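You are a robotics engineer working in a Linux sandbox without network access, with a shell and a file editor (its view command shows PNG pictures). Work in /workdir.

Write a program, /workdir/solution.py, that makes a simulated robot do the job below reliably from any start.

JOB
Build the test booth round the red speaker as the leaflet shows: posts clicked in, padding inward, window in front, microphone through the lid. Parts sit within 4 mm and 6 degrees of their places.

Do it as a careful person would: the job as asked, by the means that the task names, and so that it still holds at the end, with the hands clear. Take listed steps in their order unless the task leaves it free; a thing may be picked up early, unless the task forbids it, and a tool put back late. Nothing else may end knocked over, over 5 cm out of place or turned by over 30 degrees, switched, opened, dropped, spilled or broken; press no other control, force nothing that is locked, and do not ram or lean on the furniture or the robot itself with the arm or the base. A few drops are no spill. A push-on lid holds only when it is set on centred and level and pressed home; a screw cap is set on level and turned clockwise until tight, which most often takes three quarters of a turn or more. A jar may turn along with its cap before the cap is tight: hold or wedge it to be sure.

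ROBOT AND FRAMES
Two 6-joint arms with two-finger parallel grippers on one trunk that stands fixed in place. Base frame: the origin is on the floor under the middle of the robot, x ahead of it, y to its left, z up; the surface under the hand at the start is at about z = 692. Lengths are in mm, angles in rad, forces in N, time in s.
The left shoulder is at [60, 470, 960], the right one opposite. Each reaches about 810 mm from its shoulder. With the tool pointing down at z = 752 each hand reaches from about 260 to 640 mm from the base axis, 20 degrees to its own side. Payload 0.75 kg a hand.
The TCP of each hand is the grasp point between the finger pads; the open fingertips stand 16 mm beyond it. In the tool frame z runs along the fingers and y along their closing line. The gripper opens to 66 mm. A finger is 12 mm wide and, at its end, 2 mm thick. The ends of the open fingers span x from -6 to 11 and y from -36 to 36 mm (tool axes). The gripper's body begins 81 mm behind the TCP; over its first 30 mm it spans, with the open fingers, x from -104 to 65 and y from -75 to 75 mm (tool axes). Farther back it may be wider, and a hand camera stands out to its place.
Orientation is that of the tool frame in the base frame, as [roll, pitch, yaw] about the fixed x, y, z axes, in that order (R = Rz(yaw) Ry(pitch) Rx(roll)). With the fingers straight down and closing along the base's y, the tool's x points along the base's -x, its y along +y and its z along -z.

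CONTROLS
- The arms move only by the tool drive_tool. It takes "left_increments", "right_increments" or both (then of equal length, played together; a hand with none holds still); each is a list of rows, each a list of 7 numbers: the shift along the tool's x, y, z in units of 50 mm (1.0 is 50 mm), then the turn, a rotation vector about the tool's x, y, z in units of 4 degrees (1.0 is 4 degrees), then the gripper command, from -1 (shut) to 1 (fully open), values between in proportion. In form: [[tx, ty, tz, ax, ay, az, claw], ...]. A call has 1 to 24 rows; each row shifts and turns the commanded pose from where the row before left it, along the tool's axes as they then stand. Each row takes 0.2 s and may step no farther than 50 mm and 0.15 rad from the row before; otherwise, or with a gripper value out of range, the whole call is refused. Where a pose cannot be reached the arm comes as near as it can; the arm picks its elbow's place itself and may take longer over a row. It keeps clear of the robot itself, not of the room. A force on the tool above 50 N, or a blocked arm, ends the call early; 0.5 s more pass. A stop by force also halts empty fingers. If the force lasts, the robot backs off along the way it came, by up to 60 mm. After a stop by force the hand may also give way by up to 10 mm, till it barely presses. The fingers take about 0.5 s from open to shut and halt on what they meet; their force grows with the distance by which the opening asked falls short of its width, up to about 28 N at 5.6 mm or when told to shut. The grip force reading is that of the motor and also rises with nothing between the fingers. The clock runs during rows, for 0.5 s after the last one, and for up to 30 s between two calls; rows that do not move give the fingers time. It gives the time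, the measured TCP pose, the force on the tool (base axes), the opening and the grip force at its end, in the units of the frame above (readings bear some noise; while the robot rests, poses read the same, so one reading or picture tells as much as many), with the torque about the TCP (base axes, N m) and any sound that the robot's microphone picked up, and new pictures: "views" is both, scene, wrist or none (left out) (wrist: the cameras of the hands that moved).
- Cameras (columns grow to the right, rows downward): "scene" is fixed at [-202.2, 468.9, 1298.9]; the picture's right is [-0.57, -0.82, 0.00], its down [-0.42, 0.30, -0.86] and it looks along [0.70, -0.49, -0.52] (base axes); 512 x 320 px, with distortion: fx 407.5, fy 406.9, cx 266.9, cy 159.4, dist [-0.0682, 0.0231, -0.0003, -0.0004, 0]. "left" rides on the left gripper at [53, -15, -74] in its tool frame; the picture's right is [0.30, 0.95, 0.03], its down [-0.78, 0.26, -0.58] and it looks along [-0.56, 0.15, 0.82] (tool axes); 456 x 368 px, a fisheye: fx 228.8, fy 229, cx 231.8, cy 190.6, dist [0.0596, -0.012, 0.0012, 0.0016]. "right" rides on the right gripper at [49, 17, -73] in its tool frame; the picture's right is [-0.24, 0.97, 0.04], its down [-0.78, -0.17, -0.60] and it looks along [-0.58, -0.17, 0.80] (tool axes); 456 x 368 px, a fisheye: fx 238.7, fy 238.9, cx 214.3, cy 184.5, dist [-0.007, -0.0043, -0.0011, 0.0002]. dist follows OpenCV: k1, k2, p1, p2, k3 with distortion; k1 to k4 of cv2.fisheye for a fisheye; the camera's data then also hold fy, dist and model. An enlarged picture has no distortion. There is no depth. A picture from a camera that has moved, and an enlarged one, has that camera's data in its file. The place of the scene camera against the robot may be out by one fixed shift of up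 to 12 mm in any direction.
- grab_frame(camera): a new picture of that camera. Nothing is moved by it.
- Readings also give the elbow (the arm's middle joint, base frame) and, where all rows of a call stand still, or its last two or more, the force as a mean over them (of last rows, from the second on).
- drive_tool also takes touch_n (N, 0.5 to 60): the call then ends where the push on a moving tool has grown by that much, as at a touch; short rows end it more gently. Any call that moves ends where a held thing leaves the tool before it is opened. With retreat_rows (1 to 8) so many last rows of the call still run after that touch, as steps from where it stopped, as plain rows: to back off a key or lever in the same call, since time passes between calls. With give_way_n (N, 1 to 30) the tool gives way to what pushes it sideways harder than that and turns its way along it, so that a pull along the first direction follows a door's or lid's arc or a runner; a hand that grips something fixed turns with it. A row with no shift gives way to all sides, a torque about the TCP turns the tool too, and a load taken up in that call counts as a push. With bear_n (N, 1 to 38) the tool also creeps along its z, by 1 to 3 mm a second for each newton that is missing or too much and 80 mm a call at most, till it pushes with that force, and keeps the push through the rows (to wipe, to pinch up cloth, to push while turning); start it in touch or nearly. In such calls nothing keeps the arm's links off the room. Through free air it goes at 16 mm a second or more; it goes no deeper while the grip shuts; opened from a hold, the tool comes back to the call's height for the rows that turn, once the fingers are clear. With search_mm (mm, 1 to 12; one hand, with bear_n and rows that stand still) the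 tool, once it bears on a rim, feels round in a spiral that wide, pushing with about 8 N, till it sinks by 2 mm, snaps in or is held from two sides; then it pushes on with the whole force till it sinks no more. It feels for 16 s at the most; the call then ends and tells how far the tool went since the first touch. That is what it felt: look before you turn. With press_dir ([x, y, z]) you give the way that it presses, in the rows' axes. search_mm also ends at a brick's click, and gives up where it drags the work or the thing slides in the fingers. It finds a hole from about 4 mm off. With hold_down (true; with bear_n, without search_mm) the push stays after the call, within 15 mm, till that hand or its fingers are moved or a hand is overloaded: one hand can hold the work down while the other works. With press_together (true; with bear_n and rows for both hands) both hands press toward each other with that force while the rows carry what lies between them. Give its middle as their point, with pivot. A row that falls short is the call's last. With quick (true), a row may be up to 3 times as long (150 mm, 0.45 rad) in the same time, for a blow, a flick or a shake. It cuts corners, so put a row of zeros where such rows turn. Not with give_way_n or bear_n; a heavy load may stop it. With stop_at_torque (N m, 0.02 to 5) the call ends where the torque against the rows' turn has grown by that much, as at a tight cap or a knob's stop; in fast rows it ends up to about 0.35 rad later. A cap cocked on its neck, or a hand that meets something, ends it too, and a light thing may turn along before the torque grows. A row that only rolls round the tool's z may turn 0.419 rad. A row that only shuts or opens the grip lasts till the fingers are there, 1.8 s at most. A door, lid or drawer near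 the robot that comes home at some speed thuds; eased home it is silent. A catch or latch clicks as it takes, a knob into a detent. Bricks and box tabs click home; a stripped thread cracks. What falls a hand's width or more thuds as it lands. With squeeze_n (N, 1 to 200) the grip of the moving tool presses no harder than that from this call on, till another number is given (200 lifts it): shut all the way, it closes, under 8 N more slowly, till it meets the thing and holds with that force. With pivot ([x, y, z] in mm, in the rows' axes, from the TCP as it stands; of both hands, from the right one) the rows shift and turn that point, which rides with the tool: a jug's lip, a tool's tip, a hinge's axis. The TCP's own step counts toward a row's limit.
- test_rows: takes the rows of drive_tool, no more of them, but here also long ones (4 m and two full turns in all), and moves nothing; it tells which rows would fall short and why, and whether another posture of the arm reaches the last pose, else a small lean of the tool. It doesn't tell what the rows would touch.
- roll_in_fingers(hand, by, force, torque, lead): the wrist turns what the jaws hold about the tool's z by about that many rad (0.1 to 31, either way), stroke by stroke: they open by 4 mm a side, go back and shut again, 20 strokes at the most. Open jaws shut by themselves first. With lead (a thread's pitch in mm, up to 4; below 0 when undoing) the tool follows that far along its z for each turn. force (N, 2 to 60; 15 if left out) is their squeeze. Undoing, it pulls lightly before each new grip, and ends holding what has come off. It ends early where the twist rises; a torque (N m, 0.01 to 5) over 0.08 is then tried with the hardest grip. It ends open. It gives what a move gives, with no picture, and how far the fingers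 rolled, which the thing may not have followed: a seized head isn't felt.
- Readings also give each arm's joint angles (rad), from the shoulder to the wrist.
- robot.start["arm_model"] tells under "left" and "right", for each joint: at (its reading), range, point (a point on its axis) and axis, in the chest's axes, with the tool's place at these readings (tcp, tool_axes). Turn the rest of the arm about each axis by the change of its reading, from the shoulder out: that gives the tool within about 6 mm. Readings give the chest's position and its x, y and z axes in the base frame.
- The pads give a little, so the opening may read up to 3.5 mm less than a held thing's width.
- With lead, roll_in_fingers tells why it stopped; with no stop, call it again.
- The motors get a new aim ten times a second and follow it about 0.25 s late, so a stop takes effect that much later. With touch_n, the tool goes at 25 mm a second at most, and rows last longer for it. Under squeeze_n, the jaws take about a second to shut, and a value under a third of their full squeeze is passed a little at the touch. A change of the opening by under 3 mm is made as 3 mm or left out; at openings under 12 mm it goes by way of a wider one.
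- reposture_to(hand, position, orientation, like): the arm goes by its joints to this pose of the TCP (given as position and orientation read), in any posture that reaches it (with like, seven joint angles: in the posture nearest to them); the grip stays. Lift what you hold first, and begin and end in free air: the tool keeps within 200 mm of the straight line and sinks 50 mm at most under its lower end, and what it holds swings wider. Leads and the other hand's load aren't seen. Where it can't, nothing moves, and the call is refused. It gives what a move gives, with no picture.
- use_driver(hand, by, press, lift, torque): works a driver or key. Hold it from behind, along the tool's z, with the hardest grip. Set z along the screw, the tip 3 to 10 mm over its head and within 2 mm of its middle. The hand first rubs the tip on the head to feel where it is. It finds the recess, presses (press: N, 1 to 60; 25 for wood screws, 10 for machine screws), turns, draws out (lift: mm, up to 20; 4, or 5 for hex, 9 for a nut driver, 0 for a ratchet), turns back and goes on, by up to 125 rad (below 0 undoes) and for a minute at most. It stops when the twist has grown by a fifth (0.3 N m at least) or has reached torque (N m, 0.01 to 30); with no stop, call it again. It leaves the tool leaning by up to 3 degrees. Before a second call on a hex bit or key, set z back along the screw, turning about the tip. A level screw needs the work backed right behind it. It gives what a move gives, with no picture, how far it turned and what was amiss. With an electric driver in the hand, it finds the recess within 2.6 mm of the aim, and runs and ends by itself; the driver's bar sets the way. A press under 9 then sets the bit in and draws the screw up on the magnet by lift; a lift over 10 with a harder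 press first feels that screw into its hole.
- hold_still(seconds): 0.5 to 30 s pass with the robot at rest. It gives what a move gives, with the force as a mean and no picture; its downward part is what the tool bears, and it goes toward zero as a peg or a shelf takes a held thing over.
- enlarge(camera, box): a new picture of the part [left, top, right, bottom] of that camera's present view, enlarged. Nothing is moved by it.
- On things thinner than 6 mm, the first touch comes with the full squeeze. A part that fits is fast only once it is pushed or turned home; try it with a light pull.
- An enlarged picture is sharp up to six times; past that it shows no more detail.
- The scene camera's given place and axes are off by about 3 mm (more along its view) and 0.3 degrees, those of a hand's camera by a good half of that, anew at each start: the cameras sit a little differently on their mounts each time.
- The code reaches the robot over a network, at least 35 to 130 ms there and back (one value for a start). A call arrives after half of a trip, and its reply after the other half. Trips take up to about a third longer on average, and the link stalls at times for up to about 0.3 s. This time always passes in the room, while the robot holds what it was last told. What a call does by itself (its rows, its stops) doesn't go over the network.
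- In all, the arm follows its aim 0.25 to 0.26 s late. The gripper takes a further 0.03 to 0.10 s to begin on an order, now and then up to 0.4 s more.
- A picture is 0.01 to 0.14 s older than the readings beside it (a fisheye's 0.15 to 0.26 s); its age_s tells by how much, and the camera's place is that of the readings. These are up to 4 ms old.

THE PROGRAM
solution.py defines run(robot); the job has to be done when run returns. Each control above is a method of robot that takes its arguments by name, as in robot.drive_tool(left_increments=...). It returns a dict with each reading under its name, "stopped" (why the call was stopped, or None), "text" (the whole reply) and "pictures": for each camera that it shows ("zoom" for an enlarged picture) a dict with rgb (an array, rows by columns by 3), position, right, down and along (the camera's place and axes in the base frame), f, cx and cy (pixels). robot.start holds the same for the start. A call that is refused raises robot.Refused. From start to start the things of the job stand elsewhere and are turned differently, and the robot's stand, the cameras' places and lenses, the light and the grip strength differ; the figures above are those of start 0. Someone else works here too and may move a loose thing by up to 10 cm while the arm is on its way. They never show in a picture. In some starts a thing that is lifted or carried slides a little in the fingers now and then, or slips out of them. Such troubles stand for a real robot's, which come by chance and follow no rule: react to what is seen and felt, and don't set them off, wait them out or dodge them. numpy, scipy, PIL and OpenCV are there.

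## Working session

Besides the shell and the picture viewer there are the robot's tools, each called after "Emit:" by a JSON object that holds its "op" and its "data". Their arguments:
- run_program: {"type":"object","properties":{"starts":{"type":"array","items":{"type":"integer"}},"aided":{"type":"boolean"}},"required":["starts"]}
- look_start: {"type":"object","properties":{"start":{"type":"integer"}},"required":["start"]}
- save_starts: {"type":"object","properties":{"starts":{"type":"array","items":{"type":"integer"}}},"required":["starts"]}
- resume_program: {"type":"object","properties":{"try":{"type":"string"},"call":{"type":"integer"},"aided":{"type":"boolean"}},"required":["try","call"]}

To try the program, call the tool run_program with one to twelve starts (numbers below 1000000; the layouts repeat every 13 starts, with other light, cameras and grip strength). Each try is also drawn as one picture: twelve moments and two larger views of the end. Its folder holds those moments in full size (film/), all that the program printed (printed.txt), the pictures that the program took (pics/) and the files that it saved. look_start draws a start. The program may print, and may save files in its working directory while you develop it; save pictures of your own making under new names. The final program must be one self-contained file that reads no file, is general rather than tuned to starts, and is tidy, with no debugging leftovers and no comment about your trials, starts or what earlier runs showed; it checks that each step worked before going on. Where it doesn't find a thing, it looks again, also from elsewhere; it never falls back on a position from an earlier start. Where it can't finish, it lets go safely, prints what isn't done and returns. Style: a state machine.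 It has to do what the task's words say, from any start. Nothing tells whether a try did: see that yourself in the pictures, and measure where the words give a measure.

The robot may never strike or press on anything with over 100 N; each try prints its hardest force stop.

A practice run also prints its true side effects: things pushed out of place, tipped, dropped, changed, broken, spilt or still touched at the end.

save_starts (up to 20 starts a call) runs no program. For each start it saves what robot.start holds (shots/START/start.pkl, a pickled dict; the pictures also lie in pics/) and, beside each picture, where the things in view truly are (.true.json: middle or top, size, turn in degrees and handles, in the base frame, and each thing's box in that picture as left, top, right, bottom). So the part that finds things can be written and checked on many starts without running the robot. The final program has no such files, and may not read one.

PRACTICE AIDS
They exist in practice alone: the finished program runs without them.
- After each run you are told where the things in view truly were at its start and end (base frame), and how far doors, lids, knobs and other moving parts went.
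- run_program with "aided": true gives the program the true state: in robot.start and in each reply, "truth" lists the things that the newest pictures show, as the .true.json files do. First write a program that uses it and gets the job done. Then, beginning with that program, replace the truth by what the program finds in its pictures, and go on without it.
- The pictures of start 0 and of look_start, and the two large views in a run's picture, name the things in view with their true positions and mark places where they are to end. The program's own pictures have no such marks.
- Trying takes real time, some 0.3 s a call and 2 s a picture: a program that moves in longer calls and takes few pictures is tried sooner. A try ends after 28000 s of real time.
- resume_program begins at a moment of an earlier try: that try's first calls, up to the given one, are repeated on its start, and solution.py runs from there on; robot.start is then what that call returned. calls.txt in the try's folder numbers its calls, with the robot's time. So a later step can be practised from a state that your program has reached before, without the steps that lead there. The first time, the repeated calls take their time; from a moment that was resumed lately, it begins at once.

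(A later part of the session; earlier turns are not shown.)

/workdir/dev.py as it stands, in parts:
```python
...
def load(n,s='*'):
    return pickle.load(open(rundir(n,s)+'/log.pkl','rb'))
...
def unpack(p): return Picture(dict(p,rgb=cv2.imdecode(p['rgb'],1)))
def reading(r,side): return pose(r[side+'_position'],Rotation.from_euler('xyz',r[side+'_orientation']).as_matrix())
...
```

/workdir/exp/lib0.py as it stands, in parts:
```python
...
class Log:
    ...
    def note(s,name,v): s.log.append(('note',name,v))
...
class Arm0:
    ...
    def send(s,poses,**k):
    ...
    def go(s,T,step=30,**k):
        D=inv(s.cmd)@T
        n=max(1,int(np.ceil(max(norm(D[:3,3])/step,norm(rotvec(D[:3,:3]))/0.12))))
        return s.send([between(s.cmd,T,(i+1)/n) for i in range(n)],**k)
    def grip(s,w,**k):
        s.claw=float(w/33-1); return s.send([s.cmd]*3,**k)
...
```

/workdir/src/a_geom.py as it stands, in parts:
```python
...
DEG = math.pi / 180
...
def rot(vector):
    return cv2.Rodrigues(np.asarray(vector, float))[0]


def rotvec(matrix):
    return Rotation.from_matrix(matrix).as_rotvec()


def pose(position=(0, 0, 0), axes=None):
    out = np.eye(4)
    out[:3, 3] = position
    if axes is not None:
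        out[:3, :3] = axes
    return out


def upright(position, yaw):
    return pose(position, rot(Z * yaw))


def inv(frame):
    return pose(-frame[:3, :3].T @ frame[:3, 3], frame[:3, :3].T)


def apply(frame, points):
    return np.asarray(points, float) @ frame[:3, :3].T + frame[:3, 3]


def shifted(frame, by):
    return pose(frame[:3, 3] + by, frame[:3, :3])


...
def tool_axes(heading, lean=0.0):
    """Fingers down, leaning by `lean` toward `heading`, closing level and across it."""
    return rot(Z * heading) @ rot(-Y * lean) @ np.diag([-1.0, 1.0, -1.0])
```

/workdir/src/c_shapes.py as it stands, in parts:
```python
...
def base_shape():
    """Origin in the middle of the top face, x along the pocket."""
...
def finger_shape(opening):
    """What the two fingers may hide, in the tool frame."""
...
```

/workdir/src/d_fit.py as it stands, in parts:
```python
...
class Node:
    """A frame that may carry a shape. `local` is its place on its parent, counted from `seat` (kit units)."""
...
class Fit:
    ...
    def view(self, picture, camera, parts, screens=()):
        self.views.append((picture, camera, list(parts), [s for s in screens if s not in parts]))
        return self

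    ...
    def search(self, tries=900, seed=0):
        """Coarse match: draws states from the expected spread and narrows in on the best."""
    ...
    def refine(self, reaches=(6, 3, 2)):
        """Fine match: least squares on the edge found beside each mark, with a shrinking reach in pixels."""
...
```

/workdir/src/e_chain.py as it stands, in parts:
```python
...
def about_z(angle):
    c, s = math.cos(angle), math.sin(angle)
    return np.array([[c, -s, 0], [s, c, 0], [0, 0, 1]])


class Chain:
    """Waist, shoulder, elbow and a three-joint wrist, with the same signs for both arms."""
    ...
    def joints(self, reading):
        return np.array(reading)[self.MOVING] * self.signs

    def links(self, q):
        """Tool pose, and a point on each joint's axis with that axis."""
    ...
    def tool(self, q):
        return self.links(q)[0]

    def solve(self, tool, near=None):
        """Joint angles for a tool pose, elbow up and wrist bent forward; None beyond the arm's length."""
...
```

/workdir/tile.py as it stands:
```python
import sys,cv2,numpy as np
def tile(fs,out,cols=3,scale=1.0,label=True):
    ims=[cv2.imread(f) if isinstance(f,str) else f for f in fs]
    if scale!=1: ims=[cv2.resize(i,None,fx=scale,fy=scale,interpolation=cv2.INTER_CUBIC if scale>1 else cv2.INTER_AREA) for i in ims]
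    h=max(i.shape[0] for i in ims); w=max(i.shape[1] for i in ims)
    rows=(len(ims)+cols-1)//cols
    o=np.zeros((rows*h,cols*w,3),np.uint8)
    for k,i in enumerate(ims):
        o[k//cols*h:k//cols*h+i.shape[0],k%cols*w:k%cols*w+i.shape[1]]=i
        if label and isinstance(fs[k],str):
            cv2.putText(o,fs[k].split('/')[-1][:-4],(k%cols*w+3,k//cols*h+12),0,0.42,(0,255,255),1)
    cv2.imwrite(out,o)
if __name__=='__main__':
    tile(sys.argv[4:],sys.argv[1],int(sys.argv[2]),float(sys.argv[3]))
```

```bash
cd /workdir; cat > exp/err2.py <<'E'
import sys; sys.path.insert(0,'/workdir')
from dev import *
from scipy.optimize import minimize
out=pickle.load(open('cal2.pkl','rb'))
def feats(ch,q,dq):
    T,P,A=ch.links(q); p=T[:3,3]; R=T[:3,:3]; F={}
    z3=np.zeros((3,3))
    Jp=np.cross(A,p-P).T*DEG
    for j in range(6):
        F['rot%d'%j]=np.r_[np.zeros(3),A[j]][:,None]
        F['pos%d'%j]=np.r_[Jp[:,j],np.zeros(3)][:,None]
        F['off%d'%j]=np.r_[Jp[:,j],A[j]][:,None]
    J=np.vstack([Jp,A.T])
    F['gain']=J*(q-[0,.5,1.2,0,1.2,0]); F['dq']=J*dq
    F['sag']=J*np.cross(A,p-P)[:,2]/500
    F['wp']=np.vstack([np.eye(3),z3]); F['wr']=np.vstack([z3,np.eye(3)]); F['tp']=np.vstack([R,z3]); F['tr']=np.vstack([z3,R])
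    W=about_z(q[0]); F['ap']=np.vstack([W,z3]); F['ar']=np.vstack([z3,W])
    d=(p-[430,0,950])/300
    F['linp']=np.hstack([F['wp']*x for x in d]); F['linr']=np.hstack([F['wr']*x for x in d])
    return F
D=[]
for st,o in out.items():
  s0=o['start']; chest=pose(s0['chest position'],np.array(s0['chest axes']).T)
  for side in ('left','right'):
    ch=Chain(s0['arm_model'][side],chest)
    V=[v for v in o['V'] if v['side']==side]; E=[];FF=[];C=[]
    for v in V:
        T=v['read']; H=v['hand'].local; q=ch.solve(T,ch.joints(v['q']))
        E.append(np.r_[H[:3,3]-T[:3,3],rotvec(H[:3,:3]@T[:3,:3].T)/DEG]); FF.append(feats(ch,q,(q-ch.solve(v['cmd'],q))/DEG))
        B=block_diag(H[:3,:3],H[:3,:3]); C.append(B@v['cov']@B.T)
    names=list(FF[0]); D.append((np.concatenate(E),[np.vstack([f[n] for f in FF]) for n in names],block_diag(*C)))
Ks=[(e,np.array([f@f.T for f in F]+[C,np.diag(np.tile([1,1,1,0,0,0.],24)),np.diag(np.tile([0,0,0,1,1,1.],24))])) for e,F,C in D]
def nll(x):
    t=0;g=0
    for e,K in Ks:
        S=np.tensordot(np.exp(2*x),K,1); Si=np.linalg.inv(S); a=Si@e
        t+=.5*e@a+.5*np.linalg.slogdet(S)[1]; g=g+np.tensordot(K,Si-np.outer(a,a),2)*np.exp(2*x)
    return t,g
r=minimize(nll,np.zeros(len(names)+3)-1,jac=True,method='L-BFGS-B',bounds=[(-6,3)]*(len(names)+3))
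print(r.fun,{n:round(float(v),2) for n,v in zip(names+['cov','np','nr'],np.exp(r.x))})
for (e,K),(_,F,_) in zip(Ks,D):
    a=np.linalg.solve(np.tensordot(np.exp(2*r.x),K,1),e)
    print(' '.join('%s%s'%(n,np.exp(2*x)*f.T@a) for n,x,f in zip(names,r.x,F) if x>-2.3 and f.shape[1]<7))
E
python3 exp/err2.py
```

```text
-889.173316048053 {'rot0': 0.0, 'pos0': 0.0, 'off0': 1.06, 'rot1': 0.0, 'pos1': 0.0, 'off1': 0.2, 'rot2': 0.0, 'pos2': 0.0, 'off2': 0.36, 'rot3': 0.08, 'pos3': 0.01, 'off3': 3.13, 'rot4': 0.08, 'pos4': 0.01, 'off4': 0.91, 'rot5': 1.47, 'pos5': 0.37, 'off5': 1.47, 'gain': 0.04, 'dq': 0.03, 'sag': 0.09, 'wp': 2.45, 'wr': 0.15, 'tp': 1.76, 'tr': 0.11, 'ap': 0.02, 'ar': 0.0, 'linp': 0.72, 'linr': 0.03, 'cov': 0.77, 'np': 0.3, 'nr': 0.09}
off0[-1.08] off1[0.19] off2[-0.51] off3[3.58] off4[0.84] rot5[-0.51] pos5[0.] off5[-0.51] wp[ 0.92 -3.27 -0.86] wr[0.29 0.09 0.1 ] tp[ 0.76 -1.82 -2.4 ] tr[-0.18  0.17 -0.  ]
off0[0.56] off1[0.17] off2[-0.1] off3[-1.47] off4[-0.45] rot5[0.31] pos5[0.] off5[0.31] wp[-1.55  0.07 -1.  ] wr[-0.04 -0.03  0.  ] tp[ 2.16  0.85 -0.97] tr[-0.07  0.06  0.  ]
off0[2.19] off1[0.08] off2[-0.42] off3[-5.96] off4[0.91] rot5[-0.15] pos5[0.] off5[-0.15] wp[ 0.71  3.34 -0.43] wr[-0.07 -0.1   0.05] tp[-0.33  1.08 -2.24] tr[ 0.   -0.07 -0.  ]
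off0[0.12] off1[0.24] off2[-0.15] off3[-0.41] off4[-0.84] rot5[1.79] pos5[0.] off5[1.79] wp[-3.98 -0.43  0.16] wr[-0.03 -0.13 -0.06] tp[ 1.54  3.19 -0.63] tr[0.06 0.03 0.01]
off0[-0.12] off1[-0.03] off2[-0.04] off3[0.23] off4[-0.53] rot5[1.06] pos5[0.] off5[1.06] wp[-1.84  0.41 -0.88] wr[-0.03  0.11 -0.06] tp[-0.88  2.59  0.44] tr[-0.18  0.18  0.01]
off0[-1.35] off1[-0.26] off2[0.39] off3[4.35] off4[-1.14] rot5[-0.9] pos5[0.] off5[-0.9] wp[-1.24 -4.5   1.2 ] wr[ 0.17  0.18 -0.1 ] tp[0.31 1.88 2.15] tr[ 0.14 -0.05 -0.01]
off0[0.43] off1[-0.15] off2[-0.53] off3[-1.67] off4[-0.33] rot5[-1.48] pos5[0.] off5[-1.48] wp[-3.4   2.44 -1.88] wr[-0.06  0.35  0.02] tp[-3.35  1.87  1.46] tr[-0.12  0.01 -0.01]
off0[0.81] off1[0.12] off2[-0.23] off3[-2.41] off4[-1.54] rot5[0.91] pos5[-0.] off5[0.91] wp[-5.6   1.85 -1.76] wr[-0.14  0.1  -0.04] tp[1.05 1.91 0.04] tr[0.02 0.04 0.01]
```

```bash
cd /workdir; cat > exp/e4.py <<'E'
def main(robot):
    st=robot.start
    chest=pose(st['chest position'],np.array(st['chest axes']).T)
    A=Arm0(robot,'right'); ch=Chain(st['arm_model']['right'],chest)
    def sq(qs,tag=None):
        A.send([ch.tool(q) for q in qs],**({'views':'wrist'} if tag else {}))
        if tag: robot.note('tag',tag)
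    for ci,P in enumerate([pose([400,-300,900],tool_axes(0,0)),pose([480,-40,830],tool_axes(60*DEG,20*DEG))]):
        A.go(P); q0=ch.solve(P)
        sg=np.array([1,1,-1,1,1,1])*DEG
        sq([q0-1.5*sg,q0-3*sg],'A')
        for i in range(30): sq([q0+(-3+.1*(i+1))*sg],'A')
        sq([q0])
        for a,n in ((2,1),(2,3),(2,8),(2,20),(4,3),(4,8),(2,3),(2,3)):
            for d in (1,-1):
                sq([q0-a*d*sg*k for k in (.5,1,1)]+[q0-a*d*sg*(1-(i+1)/n) for i in range(n)],'B%d,%d,%d'%(a,n,d))
        sq([q0]*10,'wait')
        dd=np.array([.27,.7,.6,.5,.4,.5])*sg
        for d in (1,-1):
            sq([q0+dd*d*(-1)**(i//2)*(2.2-2.2*i/23) for i in range(24)],'C2')
        for d in (1,-1):
            sq([q0+dd*d*(-1)**(i)*(4-4*i/23) for i in range(24)],'C1')
    A.grip(0)
    A.go(pose([370,-31,760],tool_axes(60*DEG,0)),views='wrist'); robot.note('tag','above')
    r=A.go(shifted(A.cmd,[0,0,-50]),step=5,touch_n=8,views='wrist'); robot.note('tag','touch'); print(r['stopped'])
    A.send([A.cmd]*3,views='wrist'); robot.note('tag','zero')
    A.go(shifted(A.cmd,[0,0,50]),views='wrist'); robot.note('tag','up')
    A.go(shifted(A.cmd,[0,0,-30]),views='wrist'); robot.note('tag','down')
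    for i in range(16):
        r=A.go(shifted(A.cmd,[0,0,-5]),views='wrist'); robot.note('tag','press')
        if r['right_force'][2]>32 or r['stopped']: break
    A.go(shifted(A.cmd,[0,0,70]),views='wrist'); robot.note('tag','up')
E
cat src/a_geom.py src/e_chain.py exp/lib0.py exp/e4.py > solution.py
cat > exp/a4.py <<'E'
import sys; sys.path.insert(0,'/workdir')
from dev import *
log=load(sys.argv[1],sys.argv[2]); s0=log[0][2]
ch=Chain(s0['arm_model']['right'],pose(s0['chest position'],np.array(s0['chest axes']).T))
R=[(log[i-2][2],log[i-1][2][1],r) for i,(n,k,r) in enumerate(log) if n=='note' and k=='tag']
HE=[inv(reading(r,'right'))@unpack(r['pictures']['right']).frame for r,c,t in R]
he=pose(np.mean([h[:3,3] for h in HE],0),Rotation.from_matrix([h[:3,:3] for h in HE]).mean().as_matrix())
qp=None
for r,c,t in R:
    T=unpack(r['pictures']['right']).frame@inv(he); q=ch.solve(T); qc=ch.solve(c)
    if qp is None: qp=q
    f=lambda v:' '.join('%4d'%round(x*100/DEG) for x in v)
    if t=='A':
        if len(sys.argv)>3: print(t,f(q-qp))
    else: print('%-9s'%t,f(q-qc),T[:3,3]-c[:3,3],*((r['right_force'],T[2,3].round(1)) if t[0].islower() else ()))
    qp=q
E
```

```text
(no output)
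```

Emit:
{"op": "run_program", "data": {"starts": [0,13]}}

```text
start 0: the program ran to its end; ended at 198 s after 125 calls; force stops 0; side effects: none; picture: runs/006_start0/film.png
truly, at the start (base frame, mm): booth base middle [424.0, -31.0, 704.0], turned -170.0 degrees; sample block middle [378.0, -322.0, 706.0], turned 102.0 degrees; red speaker middle [362.0, -248.0, 722.0], turned 171.0 degrees; clear window middle [304.0, 230.0, 743.0], turned 102.0 degrees; padded wall middle [355.0, 241.0, 743.0], turned -78.0 degrees; padded wall middle [412.0, 253.0, 743.0], turned -78.0 degrees; padded wall middle [470.0, 266.0, 743.0], turned -78.0 degrees; booth lid middle [495.0, -302.0, 716.0], turned -159.0 degrees; measuring microphone middle [383.0, -389.0, 745.0], turned 94.0 degrees; corner post middle [327.0, 121.0, 759.0], turned 109.0 degrees; corner post middle [385.0, 133.0, 759.0], turned 102.0 degrees; corner post middle [443.0, 146.0, 759.0], turned -169.0 degrees; corner post middle [500.0, 158.0, 759.0], turned 102.0 degrees; wall rack middle [400.0, 205.0, 705.0], turned -78.0 degrees; lid board middle [462.0, -308.0, 709.0], turned -78.0 degrees
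truly, at the end (base frame, mm): booth base middle [424.0, -31.0, 704.0], turned -170.0 degrees; sample block middle [378.0, -322.0, 706.0], turned 102.0 degrees; red speaker middle [362.0, -248.0, 722.0], turned 171.0 degrees; clear window middle [304.0, 230.0, 743.0], turned 102.0 degrees; padded wall middle [355.0, 241.0, 743.0], turned -78.0 degrees; padded wall middle [412.0, 253.0, 743.0], turned -78.0 degrees; padded wall middle [470.0, 266.0, 743.0], turned -78.0 degrees; booth lid middle [495.0, -302.0, 716.0], turned -159.0 degrees; measuring microphone middle [383.0, -389.0, 745.0], turned 94.0 degrees; corner post middle [327.0, 121.0, 759.0], turned 109.0 degrees; corner post middle [385.0, 133.0, 759.0], turned 102.0 degrees; corner post middle [443.0, 146.0, 759.0], turned -169.0 degrees; corner post middle [500.0, 158.0, 759.0], turned 102.0 degrees; wall rack middle [400.0, 205.0, 705.0], turned -78.0 degrees; lid board middle [462.0, -308.0, 709.0], turned -78.0 degrees; test booth leaflet middle [691.0, -40.0, 813.0], turned -79.0 degrees
STOP stopped in row 8 (right hand): the force on the tool changed by as much as was asked; the commanded pose now lies on the row's line, as far along as the tool got
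stopped in row 8 (right hand): the force on the tool changed by as much as was asked; the commanded pose now lies on the row's line, as far along as the tool got

start 13: the program ran to its end; ended at 200 s after 125 calls; force stops 0; side effects: none; picture: runs/006_start13/film.png
truly, at the start (base frame, mm): booth base middle [424.0, -31.0, 704.0], turned -170.0 degrees; sample block middle [378.0, -322.0, 706.0], turned 102.0 degrees; red speaker middle [362.0, -248.0, 722.0], turned 171.0 degrees; clear window middle [304.0, 230.0, 743.0], turned 102.0 degrees; padded wall middle [355.0, 241.0, 743.0], turned -78.0 degrees; padded wall middle [412.0, 253.0, 743.0], turned -78.0 degrees; padded wall middle [470.0, 266.0, 743.0], turned -78.0 degrees; booth lid middle [495.0, -302.0, 716.0], turned -159.0 degrees; measuring microphone middle [383.0, -389.0, 745.0], turned 94.0 degrees; corner post middle [327.0, 121.0, 759.0], turned 109.0 degrees; corner post middle [385.0, 133.0, 759.0], turned 102.0 degrees; corner post middle [443.0, 146.0, 759.0], turned -169.0 degrees; corner post middle [500.0, 158.0, 759.0], turned 102.0 degrees; wall rack middle [400.0, 205.0, 705.0], turned -78.0 degrees; test booth leaflet middle [691.0, -40.0, 813.0], turned -79.0 degrees; lid board middle [462.0, -308.0, 709.0], turned -78.0 degrees
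truly, at the end (base frame, mm): booth base middle [426.0, -27.0, 704.0], turned -170.0 degrees; sample block middle [378.0, -322.0, 706.0], turned 102.0 degrees; red speaker middle [362.0, -248.0, 722.0], turned 171.0 degrees; clear window middle [304.0, 230.0, 743.0], turned 102.0 degrees; padded wall middle [355.0, 241.0, 743.0], turned -78.0 degrees; padded wall middle [412.0, 253.0, 743.0], turned -78.0 degrees; padded wall middle [470.0, 266.0, 743.0], turned -78.0 degrees; booth lid middle [495.0, -302.0, 716.0], turned -159.0 degrees; measuring microphone middle [383.0, -389.0, 745.0], turned 94.0 degrees; corner post middle [327.0, 121.0, 759.0], turned 109.0 degrees; corner post middle [385.0, 133.0, 759.0], turned 102.0 degrees; corner post middle [443.0, 146.0, 759.0], turned -169.0 degrees; corner post middle [500.0, 158.0, 759.0], turned 102.0 degrees; wall rack middle [400.0, 205.0, 705.0], turned -78.0 degrees; lid board middle [462.0, -308.0, 709.0], turned -78.0 degrees; test booth leaflet middle [691.0, -40.0, 813.0], turned -79.0 degrees
STOP stopped in row 10 (right hand): the force on the tool changed by as much as was asked; the commanded pose now lies on the row's line, as far along as the tool got
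stopped in row 10 (right hand): the force on the tool changed by as much as was asked; the commanded pose now lies on the row's line, as far along as the tool got
```

```bash
cd /workdir; python3 exp/a4.py 6 0 A | awk 'NR<=52 || NR>83';  python3 exp/a4.py 6 13 | grep -e B2,3 -e C1
```

```text
A    0    0    0    0    0    0
A    0  -11   38   -7  -32   -2
A   -1    4   -5    4   70   -2
A   -1    1   -2    0    0    0
A    2   -3    2    0  -13    3
A    7    1   -1   -1    0   15
A    1    0   -2   31   16   -1
A   18    3    3    0   -5   14
A   -2   -4  -35   32   37   -2
A   18    3   -3    1   -9   12
A   11    0  -14    1   20   25
A    0    0    0    0    0    0
A   20   15   -9    2   -5   20
A   -1   12  -17   47   32    0
A    0    8   -4    1   -1    0
A   14    0   -9   -1    9    2
A   28    6   -2    1   -3   23
A    0   18  -19   44   28    0
A    0    0    0    1    1   -1
A   12    8   -2    1   -2    1
A   17   17  -20  -15   49   34
A    5    2   -1    0    0   13
A   11   32  -49   42   43   14
A    3    1    0    2    1    0
A   20   -1    2    2   -1    5
A   29    1   -2   -1    0   33
A   -1    8   -6   46   28    0
A    0    0    0    1    0    0
A    7    3   -6    1    4   16
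A   15   17    0   -1   -3   15
A    1   27  -33   46   31    2
B2,1,1     -46  -30   42   88   12 -104 [-2.16 -1.48  0.09]
B2,1,-1    -11   96  -12  128   -7  -57 [-1.46  2.86 -5.74]
B2,3,1     -70  -59  100   78  -49 -101 [-2.3  -3.59 -0.65]
B2,3,-1     15   83  -42  119   40  -68 [-1.85  4.3  -3.52]
B2,8,1     -75  -28   66   99  -34 -121 [-1.31 -2.8  -1.13]
B2,8,-1      8   96  -37  107   37  -67 [-1.79  3.36 -4.66]
B2,20,1    -99  -59  103  125  -48 -163 [-2.25 -4.15 -0.82]
B2,20,-1     1  104  -16  141   19  -93 [-2.67  3.57 -6.09]
B4,3,1     -45  -41   90   93  -34 -103 [-3.28 -1.81 -1.37]
B4,3,-1     17   81   -5  115    3  -52 [-2.64  3.85 -5.09]
B4,8,1     -55  -24   63   80  -14 -127 [-2.18 -2.42 -1.27]
B4,8,-1     19   78   30  122  -35  -49 [-3.52  3.81 -6.49]
B2,3,1     -81  -67  112   98  -14 -146 [-3.88 -4.5  -0.7 ]
B2,3,-1      5   59   30  131  -18  -95 [-3.58  3.05 -5.23]
B2,3,1     -49  -25   53   90  -15 -111 [-1.94 -1.48 -0.75]
B2,3,-1     -1   75   -7  126   -4  -70 [-1.96  3.3  -4.67]
wait         1   72    9  107  -21  -68 [-1.97  2.7  -5.13] [7.4, 4.1, -1.4] 894.9
C2          -4   30   49  112  -23  -81 [-3.65  1.72 -4.24]
C2         -37   18   38  109  -31 -114 [-1.66  0.19 -2.93]
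C1         -43   16   32  106  -27  -88 [-1.18 -0.17 -2.49]
C1          -9    3   55  122   -3  -95 [-4.27  1.38 -2.68]
B2,1,1     -19  -52  111   79  -40  -88 [-2.24 -2.14 -0.48]
B2,1,-1     26  127   43   95  -17  -26 [ -6.97   0.45 -15.29]
B2,3,1     -10  -40   84   71  -11  -74 [-2.66 -1.53 -0.48]
B2,3,-1     23  135   -3  109   19  -25 [ -6.32   1.33 -13.76]
B2,8,1     -21  -42   84   47  -37  -62 [-0.7  -2.23 -0.06]
B2,8,-1     43  158  -54   66   33  -29 [ -5.95   3.09 -13.53]
B2,20,1    -30  -37   73   72  -29  -77 [-0.4  -2.24  0.04]
B2,20,-1    23  161  -14   94   53  -49 [ -7.01   0.26 -16.25]
B4,3,1     -18    5   28   69    2  -93 [-1.03 -1.07 -1.98]
B4,3,-1     12  140  -17   92   37  -37 [ -5.24   0.22 -13.78]
B4,8,1     -27  -36   90   84  -35 -107 [-1.31 -2.27 -0.96]
B4,8,-1     28  137   14   96  -18  -60 [ -6.16   1.52 -14.61]
B2,3,1     -31  -73  160   71  -62 -108 [-2.14 -4.21 -1.06]
B2,3,-1     22  137    4  102   -8  -20 [ -5.69   1.34 -14.15]
B2,3,1     -37  -56   91   76   -8 -121 [-0.87 -3.39  0.75]
B2,3,-1     20  134   21  127   -9  -71 [ -6.53   1.14 -14.74]
wait        20  133   20   84   -7  -69 [ -5.81   0.3  -14.78] [6.9, 7.0, -3.7] 815.2
C2           6   10   36  114    5  -90 [-4.06  1.15 -2.84]
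C2          -3   37   63   77  -30  -47 [-3.3  -0.99 -7.07]
C1           0   54   55   80  -26  -58 [-3.7  -0.77 -8.42]
C1          -7   74    9   74   -7  -81 [-2.13 -0.42 -7.9 ]
above       -7  -53   44   17   -6  -78 [-0.2  -0.54  2.91] [-5.4, -9.7, 3.6] 762.9
touch       -8 -279  115   17  206  -47 [-1.32 -2.37 21.02] [-2.6, -3.3, 0.3] 731.0
zero        -8 -279  114   17  206  -46 [-1.32 -2.37 21.02] [-3.4, -4.1, 1.4] 731.0
up          -5  -65  -57   17  287  -39 [-2.64 -3.59  8.79] [1.3, 0.8, -4.5] 768.8
down        -9 -221  -47   17  308  -32 [ 0.58  0.26 22.94] [-6.4, -9.8, 2.7] 752.9
press       -9 -264  -40   17  287  -33 [ 1.79  1.97 26.63] [-2.5, -3.5, 2.9] 751.6
press      -10 -288  -22   17  261  -34 [ 2.44  2.7  28.11] [0.9, 1.5, 2.3] 748.1
press       -8 -277    0   16  262  -32 [ 1.38  1.54 26.01] [-1.8, -2.8, 3.2] 741.0
press       -8 -283   14   16  253  -33 [ 1.39  1.45 25.92] [-2.2, -3.9, 3.0] 735.9
press       -7 -304   37   15  250  -30 [ 1.22  1.36 26.94] [-1.1, -3.3, 3.3] 731.9
press       -7 -361   63   14  268  -31 [ 1.42  1.59 31.15] [-2.6, -4.5, 7.9] 731.1
press       -8 -425   87   13  306  -31 [ 1.54  1.61 36.07] [-2.4, -6.2, 13.9] 731.1
press       -8 -490  112   12  344  -32 [ 1.66  1.62 41.08] [-6.3, -11.0, 21.2] 731.1
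press       -7 -548  127   10  392  -31 [ 1.74  1.76 45.95] [-15.0, -22.2, 29.2] 730.9
press       -8 -613  150    9  439  -31 [ 1.8  1.7 51. ] [-15.1, -21.3, 34.2] 731.0
up          -7 -138   21   13  209  -30 [-1.89 -3.09 12.01] [6.2, 7.9, -4.0] 762.0
B2,3,1     -56  -93  128   58  -62  -78 [-3.23 -3.73  0.23]
B2,3,-1     24   80   -4  109  -21  -50 [-2.09  4.47 -5.1 ]
B2,3,1     -62  -38   68   85  -41 -104 [-1.33 -2.38 -0.62]
B2,3,-1     20   69   17   92  -44  -27 [-2.1   3.6  -5.33]
B2,3,1     -54  -94  138   78  -63  -78 [-4.03 -3.34 -0.13]
B2,3,-1      5   42   24  128  -10  -51 [-3.26  3.13 -3.8 ]
C1         -32  -26   73   99  -59  -73 [-2.21 -0.1  -1.58]
C1         -21   -7   73   97  -61  -79 [-2.67  0.44 -2.9 ]
B2,3,1     -10  -93  158    9  -65  -14 [-2.21 -3.42  0.96]
B2,3,-1     25  113   15   52   -2   -3 [ -5.21   0.5  -12.48]
B2,3,1     -22  -73  136   20  -59  -41 [-1.12 -3.74  0.15]
B2,3,-1     12  125    9   92  -26  -59 [ -4.29   0.85 -13.06]
B2,3,1     -24  -63  123    8  -60  -35 [-0.41 -3.81 -0.12]
B2,3,-1     11  120    2   87  -18  -34 [ -3.99   0.8  -12.25]
C1          -1   59   28   66  -36  -69 [-2.17 -0.03 -7.27]
C1          -4    2   59   47  -33  -39 [-1.95 -0.84 -3.22]
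```

```bash
cd /workdir; cat > exp/e5.py <<'E'
def main(robot):
    st=robot.start
    chest=pose(st['chest position'],np.array(st['chest axes']).T)
    A=Arm0(robot,'right'); ch=Chain(st['arm_model']['right'],chest)
    def sp(Ps,tag=None,**k):
        A.send(Ps,**({'views':'wrist'} if tag else {}),**k)
        if tag: robot.note('tag',tag)
    P=pose([460,-170,850],tool_axes(36.87*DEG,0))
    A.go(P); q0=ch.solve(P)
    for i in range(10): sp([P],'Z1')
    for i in range(4): sp([P]*10,'Z10')
    for j in range(6):
        e=np.eye(6)[j]*DEG
        for i in range(16): sp([ch.tool(q0+e*.15*(i+1))],'J%d'%j)
        q0=q0+e*2.4
    P=A.cmd
    for i in range(24): sp([shifted(P,[0,0,-1.*(i+1)])],'D')
E
cat src/a_geom.py src/e_chain.py exp/lib0.py exp/e5.py > solution.py
cat > exp/a5.py <<'E'
import sys; sys.path.insert(0,'/workdir')
from dev import *
log=load(sys.argv[1],sys.argv[2]); s0=log[0][2]
ch=Chain(s0['arm_model']['right'],pose(s0['chest position'],np.array(s0['chest axes']).T))
R=[(log[i-2][2],log[i-1][2][1],r) for i,(n,k,r) in enumerate(log) if n=='note' and k=='tag']
HE=[inv(reading(r,'right'))@unpack(r['pictures']['right']).frame for r,c,t in R]
he=pose(np.mean([h[:3,3] for h in HE],0),Rotation.from_matrix([h[:3,:3] for h in HE]).mean().as_matrix())
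qp=None; G={}
for r,c,t in R:
    T=unpack(r['pictures']['right']).frame@inv(he); q=ch.solve(T); qc=ch.solve(c)
    _,P,A=ch.links(q); tau=np.cross(A,T[:3,3]-P)@r['right_force']/1000+A@r['right_torque']
    G.setdefault(t,[]).append(np.r_[(q-qc)*100/DEG,10*rot(-Z*q[0])@(T[:3,3]-c[:3,3]),tau*100])
for t,v in G.items():
    print(t)
    for k,row in enumerate(np.array(v).T):
        if k<6 or (k<9 and t in('D','Z1')) or (t[0]=='J' and k==9+int(t[1])): print(' %2d'%k,' '.join('%d'%round(x) for x in row))
print(np.std([r['left_joint angles'] for r,c,t in R],0)*1000)
E
```

```text
(no output)
```

Emit:
{"op": "run_program", "data": {"starts": [0]}}

```text
start 0: the program ran to its end; ended at 113 s after 135 calls; force stops 0; side effects: none; picture: runs/007_start0/film.png
truly, at the start (base frame, mm): booth base middle [424.0, -31.0, 704.0], turned -170.0 degrees; sample block middle [378.0, -322.0, 706.0], turned 102.0 degrees; red speaker middle [362.0, -248.0, 722.0], turned 171.0 degrees; clear window middle [304.0, 230.0, 743.0], turned 102.0 degrees; padded wall middle [355.0, 241.0, 743.0], turned -78.0 degrees; padded wall middle [412.0, 253.0, 743.0], turned -78.0 degrees; padded wall middle [470.0, 266.0, 743.0], turned -78.0 degrees; booth lid middle [495.0, -302.0, 716.0], turned -159.0 degrees; measuring microphone middle [383.0, -389.0, 745.0], turned 94.0 degrees; corner post middle [327.0, 121.0, 759.0], turned 109.0 degrees; corner post middle [385.0, 133.0, 759.0], turned 102.0 degrees; corner post middle [443.0, 146.0, 759.0], turned -169.0 degrees; corner post middle [500.0, 158.0, 759.0], turned 102.0 degrees; wall rack middle [400.0, 205.0, 705.0], turned -78.0 degrees; lid board middle [462.0, -308.0, 709.0], turned -78.0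 degrees
truly, at the end (base frame, mm): booth base middle [424.0, -31.0, 704.0], turned -170.0 degrees; sample block middle [378.0, -322.0, 706.0], turned 102.0 degrees; red speaker middle [362.0, -248.0, 722.0], turned 171.0 degrees; clear window middle [304.0, 230.0, 743.0], turned 102.0 degrees; padded wall middle [355.0, 241.0, 743.0], turned -78.0 degrees; padded wall middle [412.0, 253.0, 743.0], turned -78.0 degrees; padded wall middle [470.0, 266.0, 743.0], turned -78.0 degrees; booth lid middle [495.0, -302.0, 716.0], turned -159.0 degrees; measuring microphone middle [383.0, -389.0, 745.0], turned 94.0 degrees; corner post middle [327.0, 121.0, 759.0], turned 109.0 degrees; corner post middle [385.0, 133.0, 759.0], turned 102.0 degrees; corner post middle [443.0, 146.0, 759.0], turned -169.0 degrees; corner post middle [500.0, 158.0, 759.0], turned 102.0 degrees; lid board middle [462.0, -308.0, 709.0], turned -78.0 degrees; test booth leaflet middle [691.0, -40.0, 813.0], turned -79.0 degrees; wall rack middle [400.0, 205.0, 705.0], turned -78.0 degrees
```

```bash
cd /workdir; python3 exp/a5.py 7 0
```

```text
Z1
  0 2 2 2 2 2 2 2 2 2 2
  1 -12 -12 -12 -12 -12 -12 -12 -12 -12 -12
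  2 10 10 10 10 10 10 10 10 10 10
  3 67 67 67 67 67 67 67 67 67 67
  4 14 14 14 14 14 14 14 14 14 14
  5 -3 -3 -3 -3 -3 -3 -3 -3 -3 -3
  6 -8 -8 -8 -8 -8 -8 -8 -8 -8 -8
  7 23 23 23 23 23 23 23 23 23 23
  8 6 6 6 6 6 6 6 6 6 6
Z10
  0 2 2 2 2
  1 -12 -12 -12 -12
  2 10 10 10 10
  3 67 67 67 67
  4 14 14 13 13
  5 -3 -3 -3 -3
J0
  0 -13 -28 -35 -40 -46 -32 -37 -40 -32 -46 -38 -25 -32 -41 -30 -45
  1 -19 -19 -19 -11 -14 -15 -10 -13 -12 -12 -18 -13 -14 -18 -15 -17
  2 18 19 18 7 10 -7 -19 -18 -16 -18 -4 -15 -14 -10 -13 -6
  3 67 67 67 66 66 55 54 55 56 77 75 62 61 60 59 82
  4 -4 -5 -5 5 -9 28 30 32 23 18 13 40 39 8 5 28
  5 -15 -15 -15 -13 -14 -15 -16 -19 -15 -36 -37 -33 -30 -27 -24 -28
  9 24 -11 -58 -56 -40 -51 -44 -64 25 -8 -55 -12 -34 -73 -18 -44
J1
  0 -45 -47 -47 -45 -36 -39 -36 -36 -39 -36 -37 -36 -33 -33 -33 -33
  1 -33 -44 -55 -45 -58 -29 -45 -47 -58 -28 -23 -28 -35 -42 -53 -51
  2 -5 -16 -1 10 10 -1 5 5 4 -12 -24 -18 -19 -18 -18 -23
  3 82 84 89 90 75 82 82 82 81 88 86 74 72 80 80 81
  4 13 -3 -1 5 -5 29 32 9 -8 40 26 24 -10 17 8 -1
  5 -28 -32 -34 -31 -31 -34 -34 -32 -39 -39 -42 -41 -43 -41 -41 -43
 10 -59 -124 -52 -51 -44 52 -19 -17 -35 53 -8 39 -106 -11 -69 -57
J2
  0 -31 -31 -35 -31 -33 -33 -30 -31 -32 -31 -30 -30 -31 -31 -29 -29
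  1 -43 -38 -33 -35 -37 -37 -37 -25 -24 -24 -24 -21 -21 -21 -24 -21
  2 -26 -14 -15 -26 -37 -52 -16 -31 -46 -52 -29 -43 -58 -73 -51 -63
  3 87 85 87 57 60 60 60 65 66 66 66 70 71 71 70 75
  4 14 -3 -23 2 30 29 -2 47 40 17 -2 62 54 54 0 27
  5 -46 -47 -61 -32 -41 -41 -38 -39 -39 -39 -44 -43 -50 -50 -47 -51
 11 33 -147 -105 -165 -101 -95 -88 232 -12 -92 -165 158 43 47 -116 86
J3
  0 -29 -25 -26 -22 -21 -22 -23 -23 -20 -24 -22 -20 -20 -20 -20 -20
  1 -21 -23 -22 -23 -23 -19 -20 -20 -19 -19 -18 -19 -20 -20 -18 -18
  2 -63 -64 -63 -62 -62 -72 -66 -66 -58 -56 -57 -61 -61 -60 -60 -61
  3 60 69 55 41 26 78 64 49 43 38 24 81 67 52 59 45
  4 27 22 20 20 20 24 19 20 41 16 17 24 32 32 19 19
  5 -51 -48 -48 -46 -45 -43 -43 -43 -43 -47 -46 -43 -43 -43 -43 -45
 12 -10 -13 -17 -11 -16 8 -15 -2 -17 -23 -36 14 1 -6 -7 -3
J4
  0 -19 -19 -22 -22 -22 -22 -18 -18 -18 -21 -21 -21 -22 -22 -22 -22
  1 -18 -20 -18 -19 -18 -20 -7 -7 -7 -14 -12 -12 4 3 3 4
  2 -59 -57 -50 -41 -43 -34 -41 -41 -41 -29 -32 -32 -55 -56 -55 -55
  3 49 49 50 55 56 56 59 59 59 77 78 78 77 78 78 78
  4 48 35 2 25 12 -7 56 41 26 25 9 -6 58 47 32 15
  5 -43 -42 -46 -47 -45 -46 -40 -40 -40 -43 -43 -43 -45 -45 -45 -45
 13 120 39 -43 87 -2 -57 175 108 99 136 69 1 192 124 145 58
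J5
  0 -22 -21 -21 -21 -21 -21 -20 -20 -20 -20 -22 -22 -22 -22 -19 -19
  1 4 -1 -1 -2 -2 -2 4 4 4 3 -2 -2 -2 -2 2 2
  2 -56 -54 -54 -50 -52 -52 -58 -58 -58 -58 -52 -52 -52 -52 -60 -60
  3 65 66 66 83 69 69 63 63 63 62 56 56 56 56 80 80
  4 17 21 21 31 39 38 40 40 40 40 40 40 40 40 72 73
  5 -55 -68 -83 -75 -76 -91 -43 -57 -72 -87 -41 -56 -71 -86 -69 -84
 14 -5 -4 -4 -9 -5 -2 -4 -8 -8 2 -7 -5 -5 -6 -10 -14
D
  0 -18 -20 -20 -20 -20 -20 -20 -20 -20 -18 -20 -22 -22 -22 -20 -20 -20 -22 -19 -21 -24 -22 -21 -23
  1 -8 0 14 5 -5 -11 -11 -19 -19 -24 -32 -30 -24 -33 -10 -25 -32 -34 -21 -35 -33 -34 -32 -41
  2 -63 -68 -79 -83 -88 -77 -86 -91 -88 -94 -83 -65 -75 -78 -88 -59 -49 -48 -63 -58 -56 -59 -68 -53
  3 79 79 78 78 77 80 79 78 79 81 82 80 83 82 80 68 67 67 68 67 66 67 65 64
  4 58 71 78 91 76 54 69 79 78 67 61 62 48 59 73 33 16 23 44 43 36 41 46 34
  5 -84 -84 -84 -84 -83 -84 -82 -81 -80 -77 -78 -81 -81 -81 -72 -57 -56 -57 -54 -55 -58 -55 -54 -54
  6 20 17 17 17 28 31 31 33 31 40 38 27 36 36 31 32 34 32 29 31 32 32 35 33
  7 12 10 9 9 9 10 9 9 10 12 10 8 9 9 10 6 5 4 6 5 2 4 4 2
  8 37 33 26 36 45 45 49 58 57 63 64 56 54 63 48 48 49 50 46 55 53 55 57 58
[0. 0. 0. 0. 0. 0. 0.]
```

```bash
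cd /workdir; cat > exp/a6.py <<'E'
import sys; sys.path.insert(0,'/workdir')
from dev import *
for st in (12,6,3,10):
  log=load(5,st); s0=log[0][2]
  for side in ('left','right'):
    ch=Chain(s0['arm_model'][side],pose(s0['chest position'],np.array(s0['chest axes']).T))
    T0=reading(s0,side); qp=ch.solve(T0); Y_=[];F=[]
    for i,(n,k,r) in enumerate(log):
        if n=='note' and k=='cmd' and r[0]==side:
            rr=log[i-1][2]; rows=log[i-1][1][side+'_increments']
            qc=ch.solve(r[1]); d=np.clip((qc-qp)/(1.2*DEG),-1,1)
            if np.abs(rows[-1][:6]).max()>1e-6: continue
            qp=qc
            q=ch.solve(reading(rr,side),qc); T,P,A=ch.links(qc); p=T[:3,3]
            J=np.vstack([np.cross(A,p-P).T*DEG,A.T])
            E=np.vstack([np.cross(np.eye(3),p-T0[:3,3]).T*DEG,np.eye(3)])
            com=p-T[:3,2]*120
            g=-np.cross(A,com-P)[:,2]/[1,500,300,80,80,80]
            F.append(np.hstack([np.linalg.solve(J,E),-np.diag(d),np.diag(g)[:,1:5],np.eye(6)])); Y_.append((q-qc)/DEG)
    F=np.vstack(F); y=np.concatenate(Y_); x=np.linalg.solve(F.T@F+.02*np.eye(F.shape[1]),F.T@y)
    print(st,side,'start',rotvec(tool_axes(0)@T0[:3,:3].T)/DEG,'E',x[:3],'d',x[3:9],'g',x[9:13],'b',x[13:],'res',(y-F@x).reshape(-1,6).std(0))
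E
python3 exp/a6.py
```

```text
12 left start [-1.01 -0.8   0.33] E [-0.02  0.01  0.13] d [0.09 0.69 0.03 0.17 0.13 0.37] g [ 1.97 -1.75 -0.49  0.52] b [ 0.13 -1.48  1.56 -0.3   0.15  0.11] res [0.32 0.31 0.72 0.41 0.53 0.48]
12 right start [ 0.78 -0.69 -0.33] E [ 0.36 -0.31  0.11] d [0.18 0.63 0.38 0.16 0.07 0.39] g [ 1.75 -1.52  0.45  0.91] b [-0.1  -0.99  1.31  0.4   0.68 -0.21] res [0.18 0.19 0.29 0.27 0.21 0.36]
6 left start [-1.12 -0.69  0.21] E [-0.34 -0.54  0.02] d [0.15 0.63 0.32 0.21 0.13 0.34] g [1.35 0.15 0.26 0.19] b [ 0.17 -0.75 -0.05 -0.6   0.5   0.17] res [0.2  0.25 0.38 0.26 0.21 0.42]
6 right start [ 1.01 -0.8  -0.33] E [ 0.46 -0.3  -0.11] d [0.17 0.56 0.32 0.1  0.13 0.33] g [ 1.4  -0.33  0.09  0.16] b [-0.08 -0.52 -0.32  0.36  0.8  -0.19] res [0.17 0.23 0.41 0.2  0.22 0.37]
3 left start [-0.49 -1.03  0.1 ] E [ 0.05 -0.23 -0.07] d [0.15 0.61 0.15 0.27 0.11 0.41] g [ 1.86  0.46 -0.15 -0.07] b [ 0.06 -1.16 -0.77  0.    0.53  0.  ] res [0.19 0.23 0.38 0.28 0.28 0.31]
3 right start [ 1.3  -0.8  -0.39] E [ 0.46  0.13 -0.08] d [0.07 0.61 0.38 0.22 0.12 0.15] g [ 1.12  0.07 -1.37  0.25] b [-0.19 -1.06 -0.06  0.39  0.32 -0.36] res [0.38 0.25 0.23 0.41 0.25 0.5 ]
10 left start [-0.89 -0.92  0.1 ] E [-0.44 -0.37  0.03] d [0.12 0.63 0.46 0.18 0.17 0.29] g [ 1.98  0.94 -0.21  0.18] b [ 0.03 -1.25 -1.32 -0.09  0.77  0.16] res [0.26 0.28 0.44 0.27 0.27 0.3 ]
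10 right start [ 1.13 -0.8  -0.5 ] E [ 0.62 -0.14  0.05] d [ 0.15  0.48  0.26  0.18 -0.08  0.3 ] g [ 1.04 -0.62 -0.33  0.97] b [-0.2  -0.56  0.19  0.32  0.8  -0.26] res [0.34 0.35 0.44 0.28 0.23 0.39]
```

```bash
cd /workdir; cat > exp/e6.py <<'E'
def main(robot):
    st=robot.start
    chest=pose(st['chest position'],np.array(st['chest axes']).T)
    A=Arm0(robot,'right'); ch=Chain(st['arm_model']['right'],chest)
    def sp(Ps,tag=None,**k):
        A.send(Ps+Ps[-1:]); robot.enlarge(camera='right',box=[60,0,300,240])
        if tag: robot.note('tag',tag)
    P=pose([400,-61,820],tool_axes(50.26*DEG,0))
    A.go(P); q0=ch.solve(P)
    for j in (0,1,3,4):
        e=np.eye(6)[j]*DEG
        for i in range(20): q0=q0+e*.15*(1 if i<8 else -1); sp([ch.tool(q0)],'J%d'%j)
    P=A.cmd
    for i in range(20): sp([shifted(P,[0,0,-1.*(i+1)])],'D')
E
cat src/a_geom.py src/e_chain.py exp/lib0.py exp/e6.py > solution.py
cat > exp/a7.py <<'E'
import sys; sys.path.insert(0,'/workdir')
from dev import *
log=load(sys.argv[1],sys.argv[2]); s0=log[0][2]
ch=Chain(s0['arm_model']['right'],pose(s0['chest position'],np.array(s0['chest axes']).T))
R=[(dict(log[i-3][2],**log[i-1][2]),log[i-2][2][1],r) for i,(n,k,r) in enumerate(log) if n=='note' and k=='tag']
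HE=[inv(reading(r,'right'))@unpack(r['pictures']['zoom']).frame for r,c,t in R]
he=pose(np.mean([h[:3,3] for h in HE],0),Rotation.from_matrix([h[:3,:3] for h in HE]).mean().as_matrix())
sc=np.array([.89,.89,.942]); base=Node('base',base_shape(),upright([424,-31,715],10*DEG))
qp=None; G={}; D=np.eye(4)
for r,c,t in R:
    pic=unpack(r['pictures']['zoom']); T=pic.frame@inv(he); q=ch.solve(T); qc=ch.solve(c)
    hand=Node('hand',finger_shape(66),T@D,scaled=False); cam=Node('cam',None,he,hand)
    f=Fit(sc,{hand:[6,6,6,2,2,2]}).view(pic,cam,[base],[hand]).search().refine((6,3,2,2)); D=inv(T)@hand.local
    W=rot(-Z*q[0]); tip=[0,0,100]
    G.setdefault(t,[]).append(np.r_[(q-qc)*100/DEG,10*W@(apply(T,tip)-apply(c,tip)),10*W@(apply(hand.local,tip)-apply(T,tip)),100/DEG*W@rotvec(hand.local[:3,:3]@T[:3,:3].T)])
for t,v in G.items():
    print(t)
    for k,row in enumerate(np.array(v).T):
        if k>=9 or (k>=6 and t=='D') or (t[0]=='J' and k==int(t[1])): print(' %2d'%k,' '.join('%d'%round(x-(np.mean(row) if k>=9 else 0)) for x in row))
E
```

```text
(no output)
```

Emit:
{"op": "run_program", "data": {"starts": [0]}}

```text
start 0: the program ran to its end; ended at 105 s after 201 calls; force stops 0; side effects: none; picture: runs/008_start0/film.png
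truly, at the start (base frame, mm): booth base middle [424.0, -31.0, 704.0], turned -170.0 degrees; sample block middle [378.0, -322.0, 706.0], turned 102.0 degrees; red speaker middle [362.0, -248.0, 722.0], turned 171.0 degrees; clear window middle [304.0, 230.0, 743.0], turned 102.0 degrees; padded wall middle [355.0, 241.0, 743.0], turned -78.0 degrees; padded wall middle [412.0, 253.0, 743.0], turned -78.0 degrees; padded wall middle [470.0, 266.0, 743.0], turned -78.0 degrees; booth lid middle [495.0, -302.0, 716.0], turned -159.0 degrees; measuring microphone middle [383.0, -389.0, 745.0], turned 94.0 degrees; corner post middle [327.0, 121.0, 759.0], turned 109.0 degrees; corner post middle [385.0, 133.0, 759.0], turned 102.0 degrees; corner post middle [443.0, 146.0, 759.0], turned -169.0 degrees; corner post middle [500.0, 158.0, 759.0], turned 102.0 degrees; wall rack middle [400.0, 205.0, 705.0], turned -78.0 degrees; lid board middle [462.0, -308.0, 709.0], turned -78.0 degrees
truly, at the end (base frame, mm): booth base middle [424.0, -31.0, 704.0], turned -170.0 degrees; sample block middle [378.0, -322.0, 706.0], turned 102.0 degrees; red speaker middle [362.0, -248.0, 722.0], turned 171.0 degrees; clear window middle [304.0, 230.0, 743.0], turned 102.0 degrees; padded wall middle [355.0, 241.0, 743.0], turned -78.0 degrees; padded wall middle [412.0, 253.0, 743.0], turned -78.0 degrees; padded wall middle [470.0, 266.0, 743.0], turned -78.0 degrees; booth lid middle [495.0, -302.0, 716.0], turned -159.0 degrees; measuring microphone middle [383.0, -389.0, 745.0], turned 94.0 degrees; corner post middle [327.0, 121.0, 759.0], turned 109.0 degrees; corner post middle [385.0, 133.0, 759.0], turned 102.0 degrees; corner post middle [443.0, 146.0, 759.0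], turned -169.0 degrees; corner post middle [500.0, 158.0, 759.0], turned 102.0 degrees; test booth leaflet middle [691.0, -40.0, 813.0], turned -79.0 degrees; wall rack middle [400.0, 205.0, 705.0], turned -78.0 degrees; lid board middle [462.0, -308.0, 709.0], turned -78.0 degrees
```

```bash
cd /workdir; python3 exp/a7.py 8 0
```

```text
J0
  0 19 5 -11 -26 -21 -29 -25 -25 -9 6 21 36 31 40 38 48 47 46 45 41
  9 0 1 -3 -1 -3 -1 -1 1 0 -1 -1 -2 0 16 -1 -1 1 -2 -2 0
 10 0 -1 1 0 -1 -1 0 2 1 1 -1 -1 1 0 1 -1 0 0 -1 0
 11 0 -1 0 0 0 1 -2 1 -1 -1 0 1 0 4 0 -1 -1 1 1 -1
 12 3 2 -1 2 3 2 1 2 -2 -3 -5 -6 1 1 0 0 1 1 -2 -2
 13 1 -2 8 1 3 1 1 0 3 3 1 1 2 -37 3 1 -1 2 3 5
 14 0 0 -1 -1 0 1 0 0 -1 -1 1 0 -1 1 2 1 -2 1 1 0
J1
  1 -33 -50 -55 -49 -61 -51 -52 -39 -25 -9 5 22 39 48 61 75 93 108 121 136
  9 4 2 1 0 0 5 -2 -1 0 -1 -2 -2 -3 -1 0 0 0 0 0 1
 10 0 0 0 0 0 0 -1 0 0 0 0 0 -1 -2 5 0 -1 -2 0 1
 11 -1 -1 0 0 0 7 0 0 1 1 0 0 -2 -2 -1 -2 -1 0 0 0
 12 11 4 2 -3 3 -2 -3 -1 0 -1 -2 -2 -3 3 -3 -5 2 -4 0 3
 13 4 10 4 2 5 -11 0 -1 0 -1 0 -1 -3 -2 0 -1 -3 -1 -1 1
 14 -3 -2 -2 0 0 1 3 0 1 0 1 0 -1 0 5 1 0 0 -1 -1
J3
  3 44 29 28 14 20 6 -9 39 55 50 65 53 47 62 77 92 69 66 58 49
  9 1 1 0 0 2 2 2 1 1 0 0 1 0 0 0 0 -12 1 0 -1
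 10 1 1 0 0 -1 0 0 0 0 0 0 -2 -1 -1 -1 -1 5 0 -1 1
 11 1 1 -2 -2 2 2 2 2 3 1 2 3 -4 -3 -3 -3 0 1 -1 -2
 12 -1 -1 -1 0 5 4 3 9 10 0 -3 2 -6 -5 -5 -6 4 0 -6 -3
 13 -2 -3 -3 -5 3 4 3 2 2 -4 -3 0 -8 -4 -2 -1 23 0 -3 1
 14 -1 0 1 0 -2 -2 -2 -1 -2 0 0 -1 2 3 2 2 -3 0 1 1
J4
  4 4 67 40 25 21 6 78 63 78 93 17 32 54 45 60 62 73 88 33 48
  9 -1 0 -1 0 0 0 1 0 -1 -1 0 0 0 1 1 0 0 0 1 1
 10 2 1 2 2 -1 -1 0 0 0 1 -1 -1 -2 0 1 0 -1 -1 0 0
 11 0 -2 0 0 0 0 0 0 -1 0 -1 0 0 1 1 0 0 0 1 0
 12 1 -1 0 2 -2 1 2 1 2 2 -1 -1 -1 -2 -3 2 2 -2 -1 -1
 13 2 1 3 0 0 2 -4 0 -2 -1 -1 0 -3 -1 -1 2 1 2 2 1
 14 0 -1 0 0 0 0 1 1 1 1 0 0 1 0 0 -1 -1 -1 -1 -1
D
  6 -20 -12 -7 -4 -4 0 3 15 24 33 33 33 39 38 46 35 29 34 36 34
  7 41 38 39 39 39 41 41 41 39 40 40 40 39 41 39 39 41 40 37 40
  8 -59 -54 -43 -34 -24 -16 -5 6 15 28 38 48 59 57 61 56 53 49 54 53
  9 -1 -1 -1 -1 -1 1 1 0 0 1 1 1 0 0 -1 -1 0 3 1 -1
 10 -1 1 1 1 1 -2 -1 -1 1 0 0 0 0 -1 0 0 -1 0 2 -1
 11 -3 -1 -2 -1 -1 1 1 1 1 -1 -1 -1 -2 1 0 1 0 7 -1 -1
 12 4 4 -1 1 2 -2 -1 -1 0 -2 1 0 1 0 -1 2 3 -4 -1 -2
 13 -2 3 0 0 2 -2 0 0 0 0 0 -1 -1 5 3 6 1 -6 -3 -4
 14 0 -1 -1 0 0 1 1 2 0 0 0 0 1 0 0 -3 -1 -1 1 0
```

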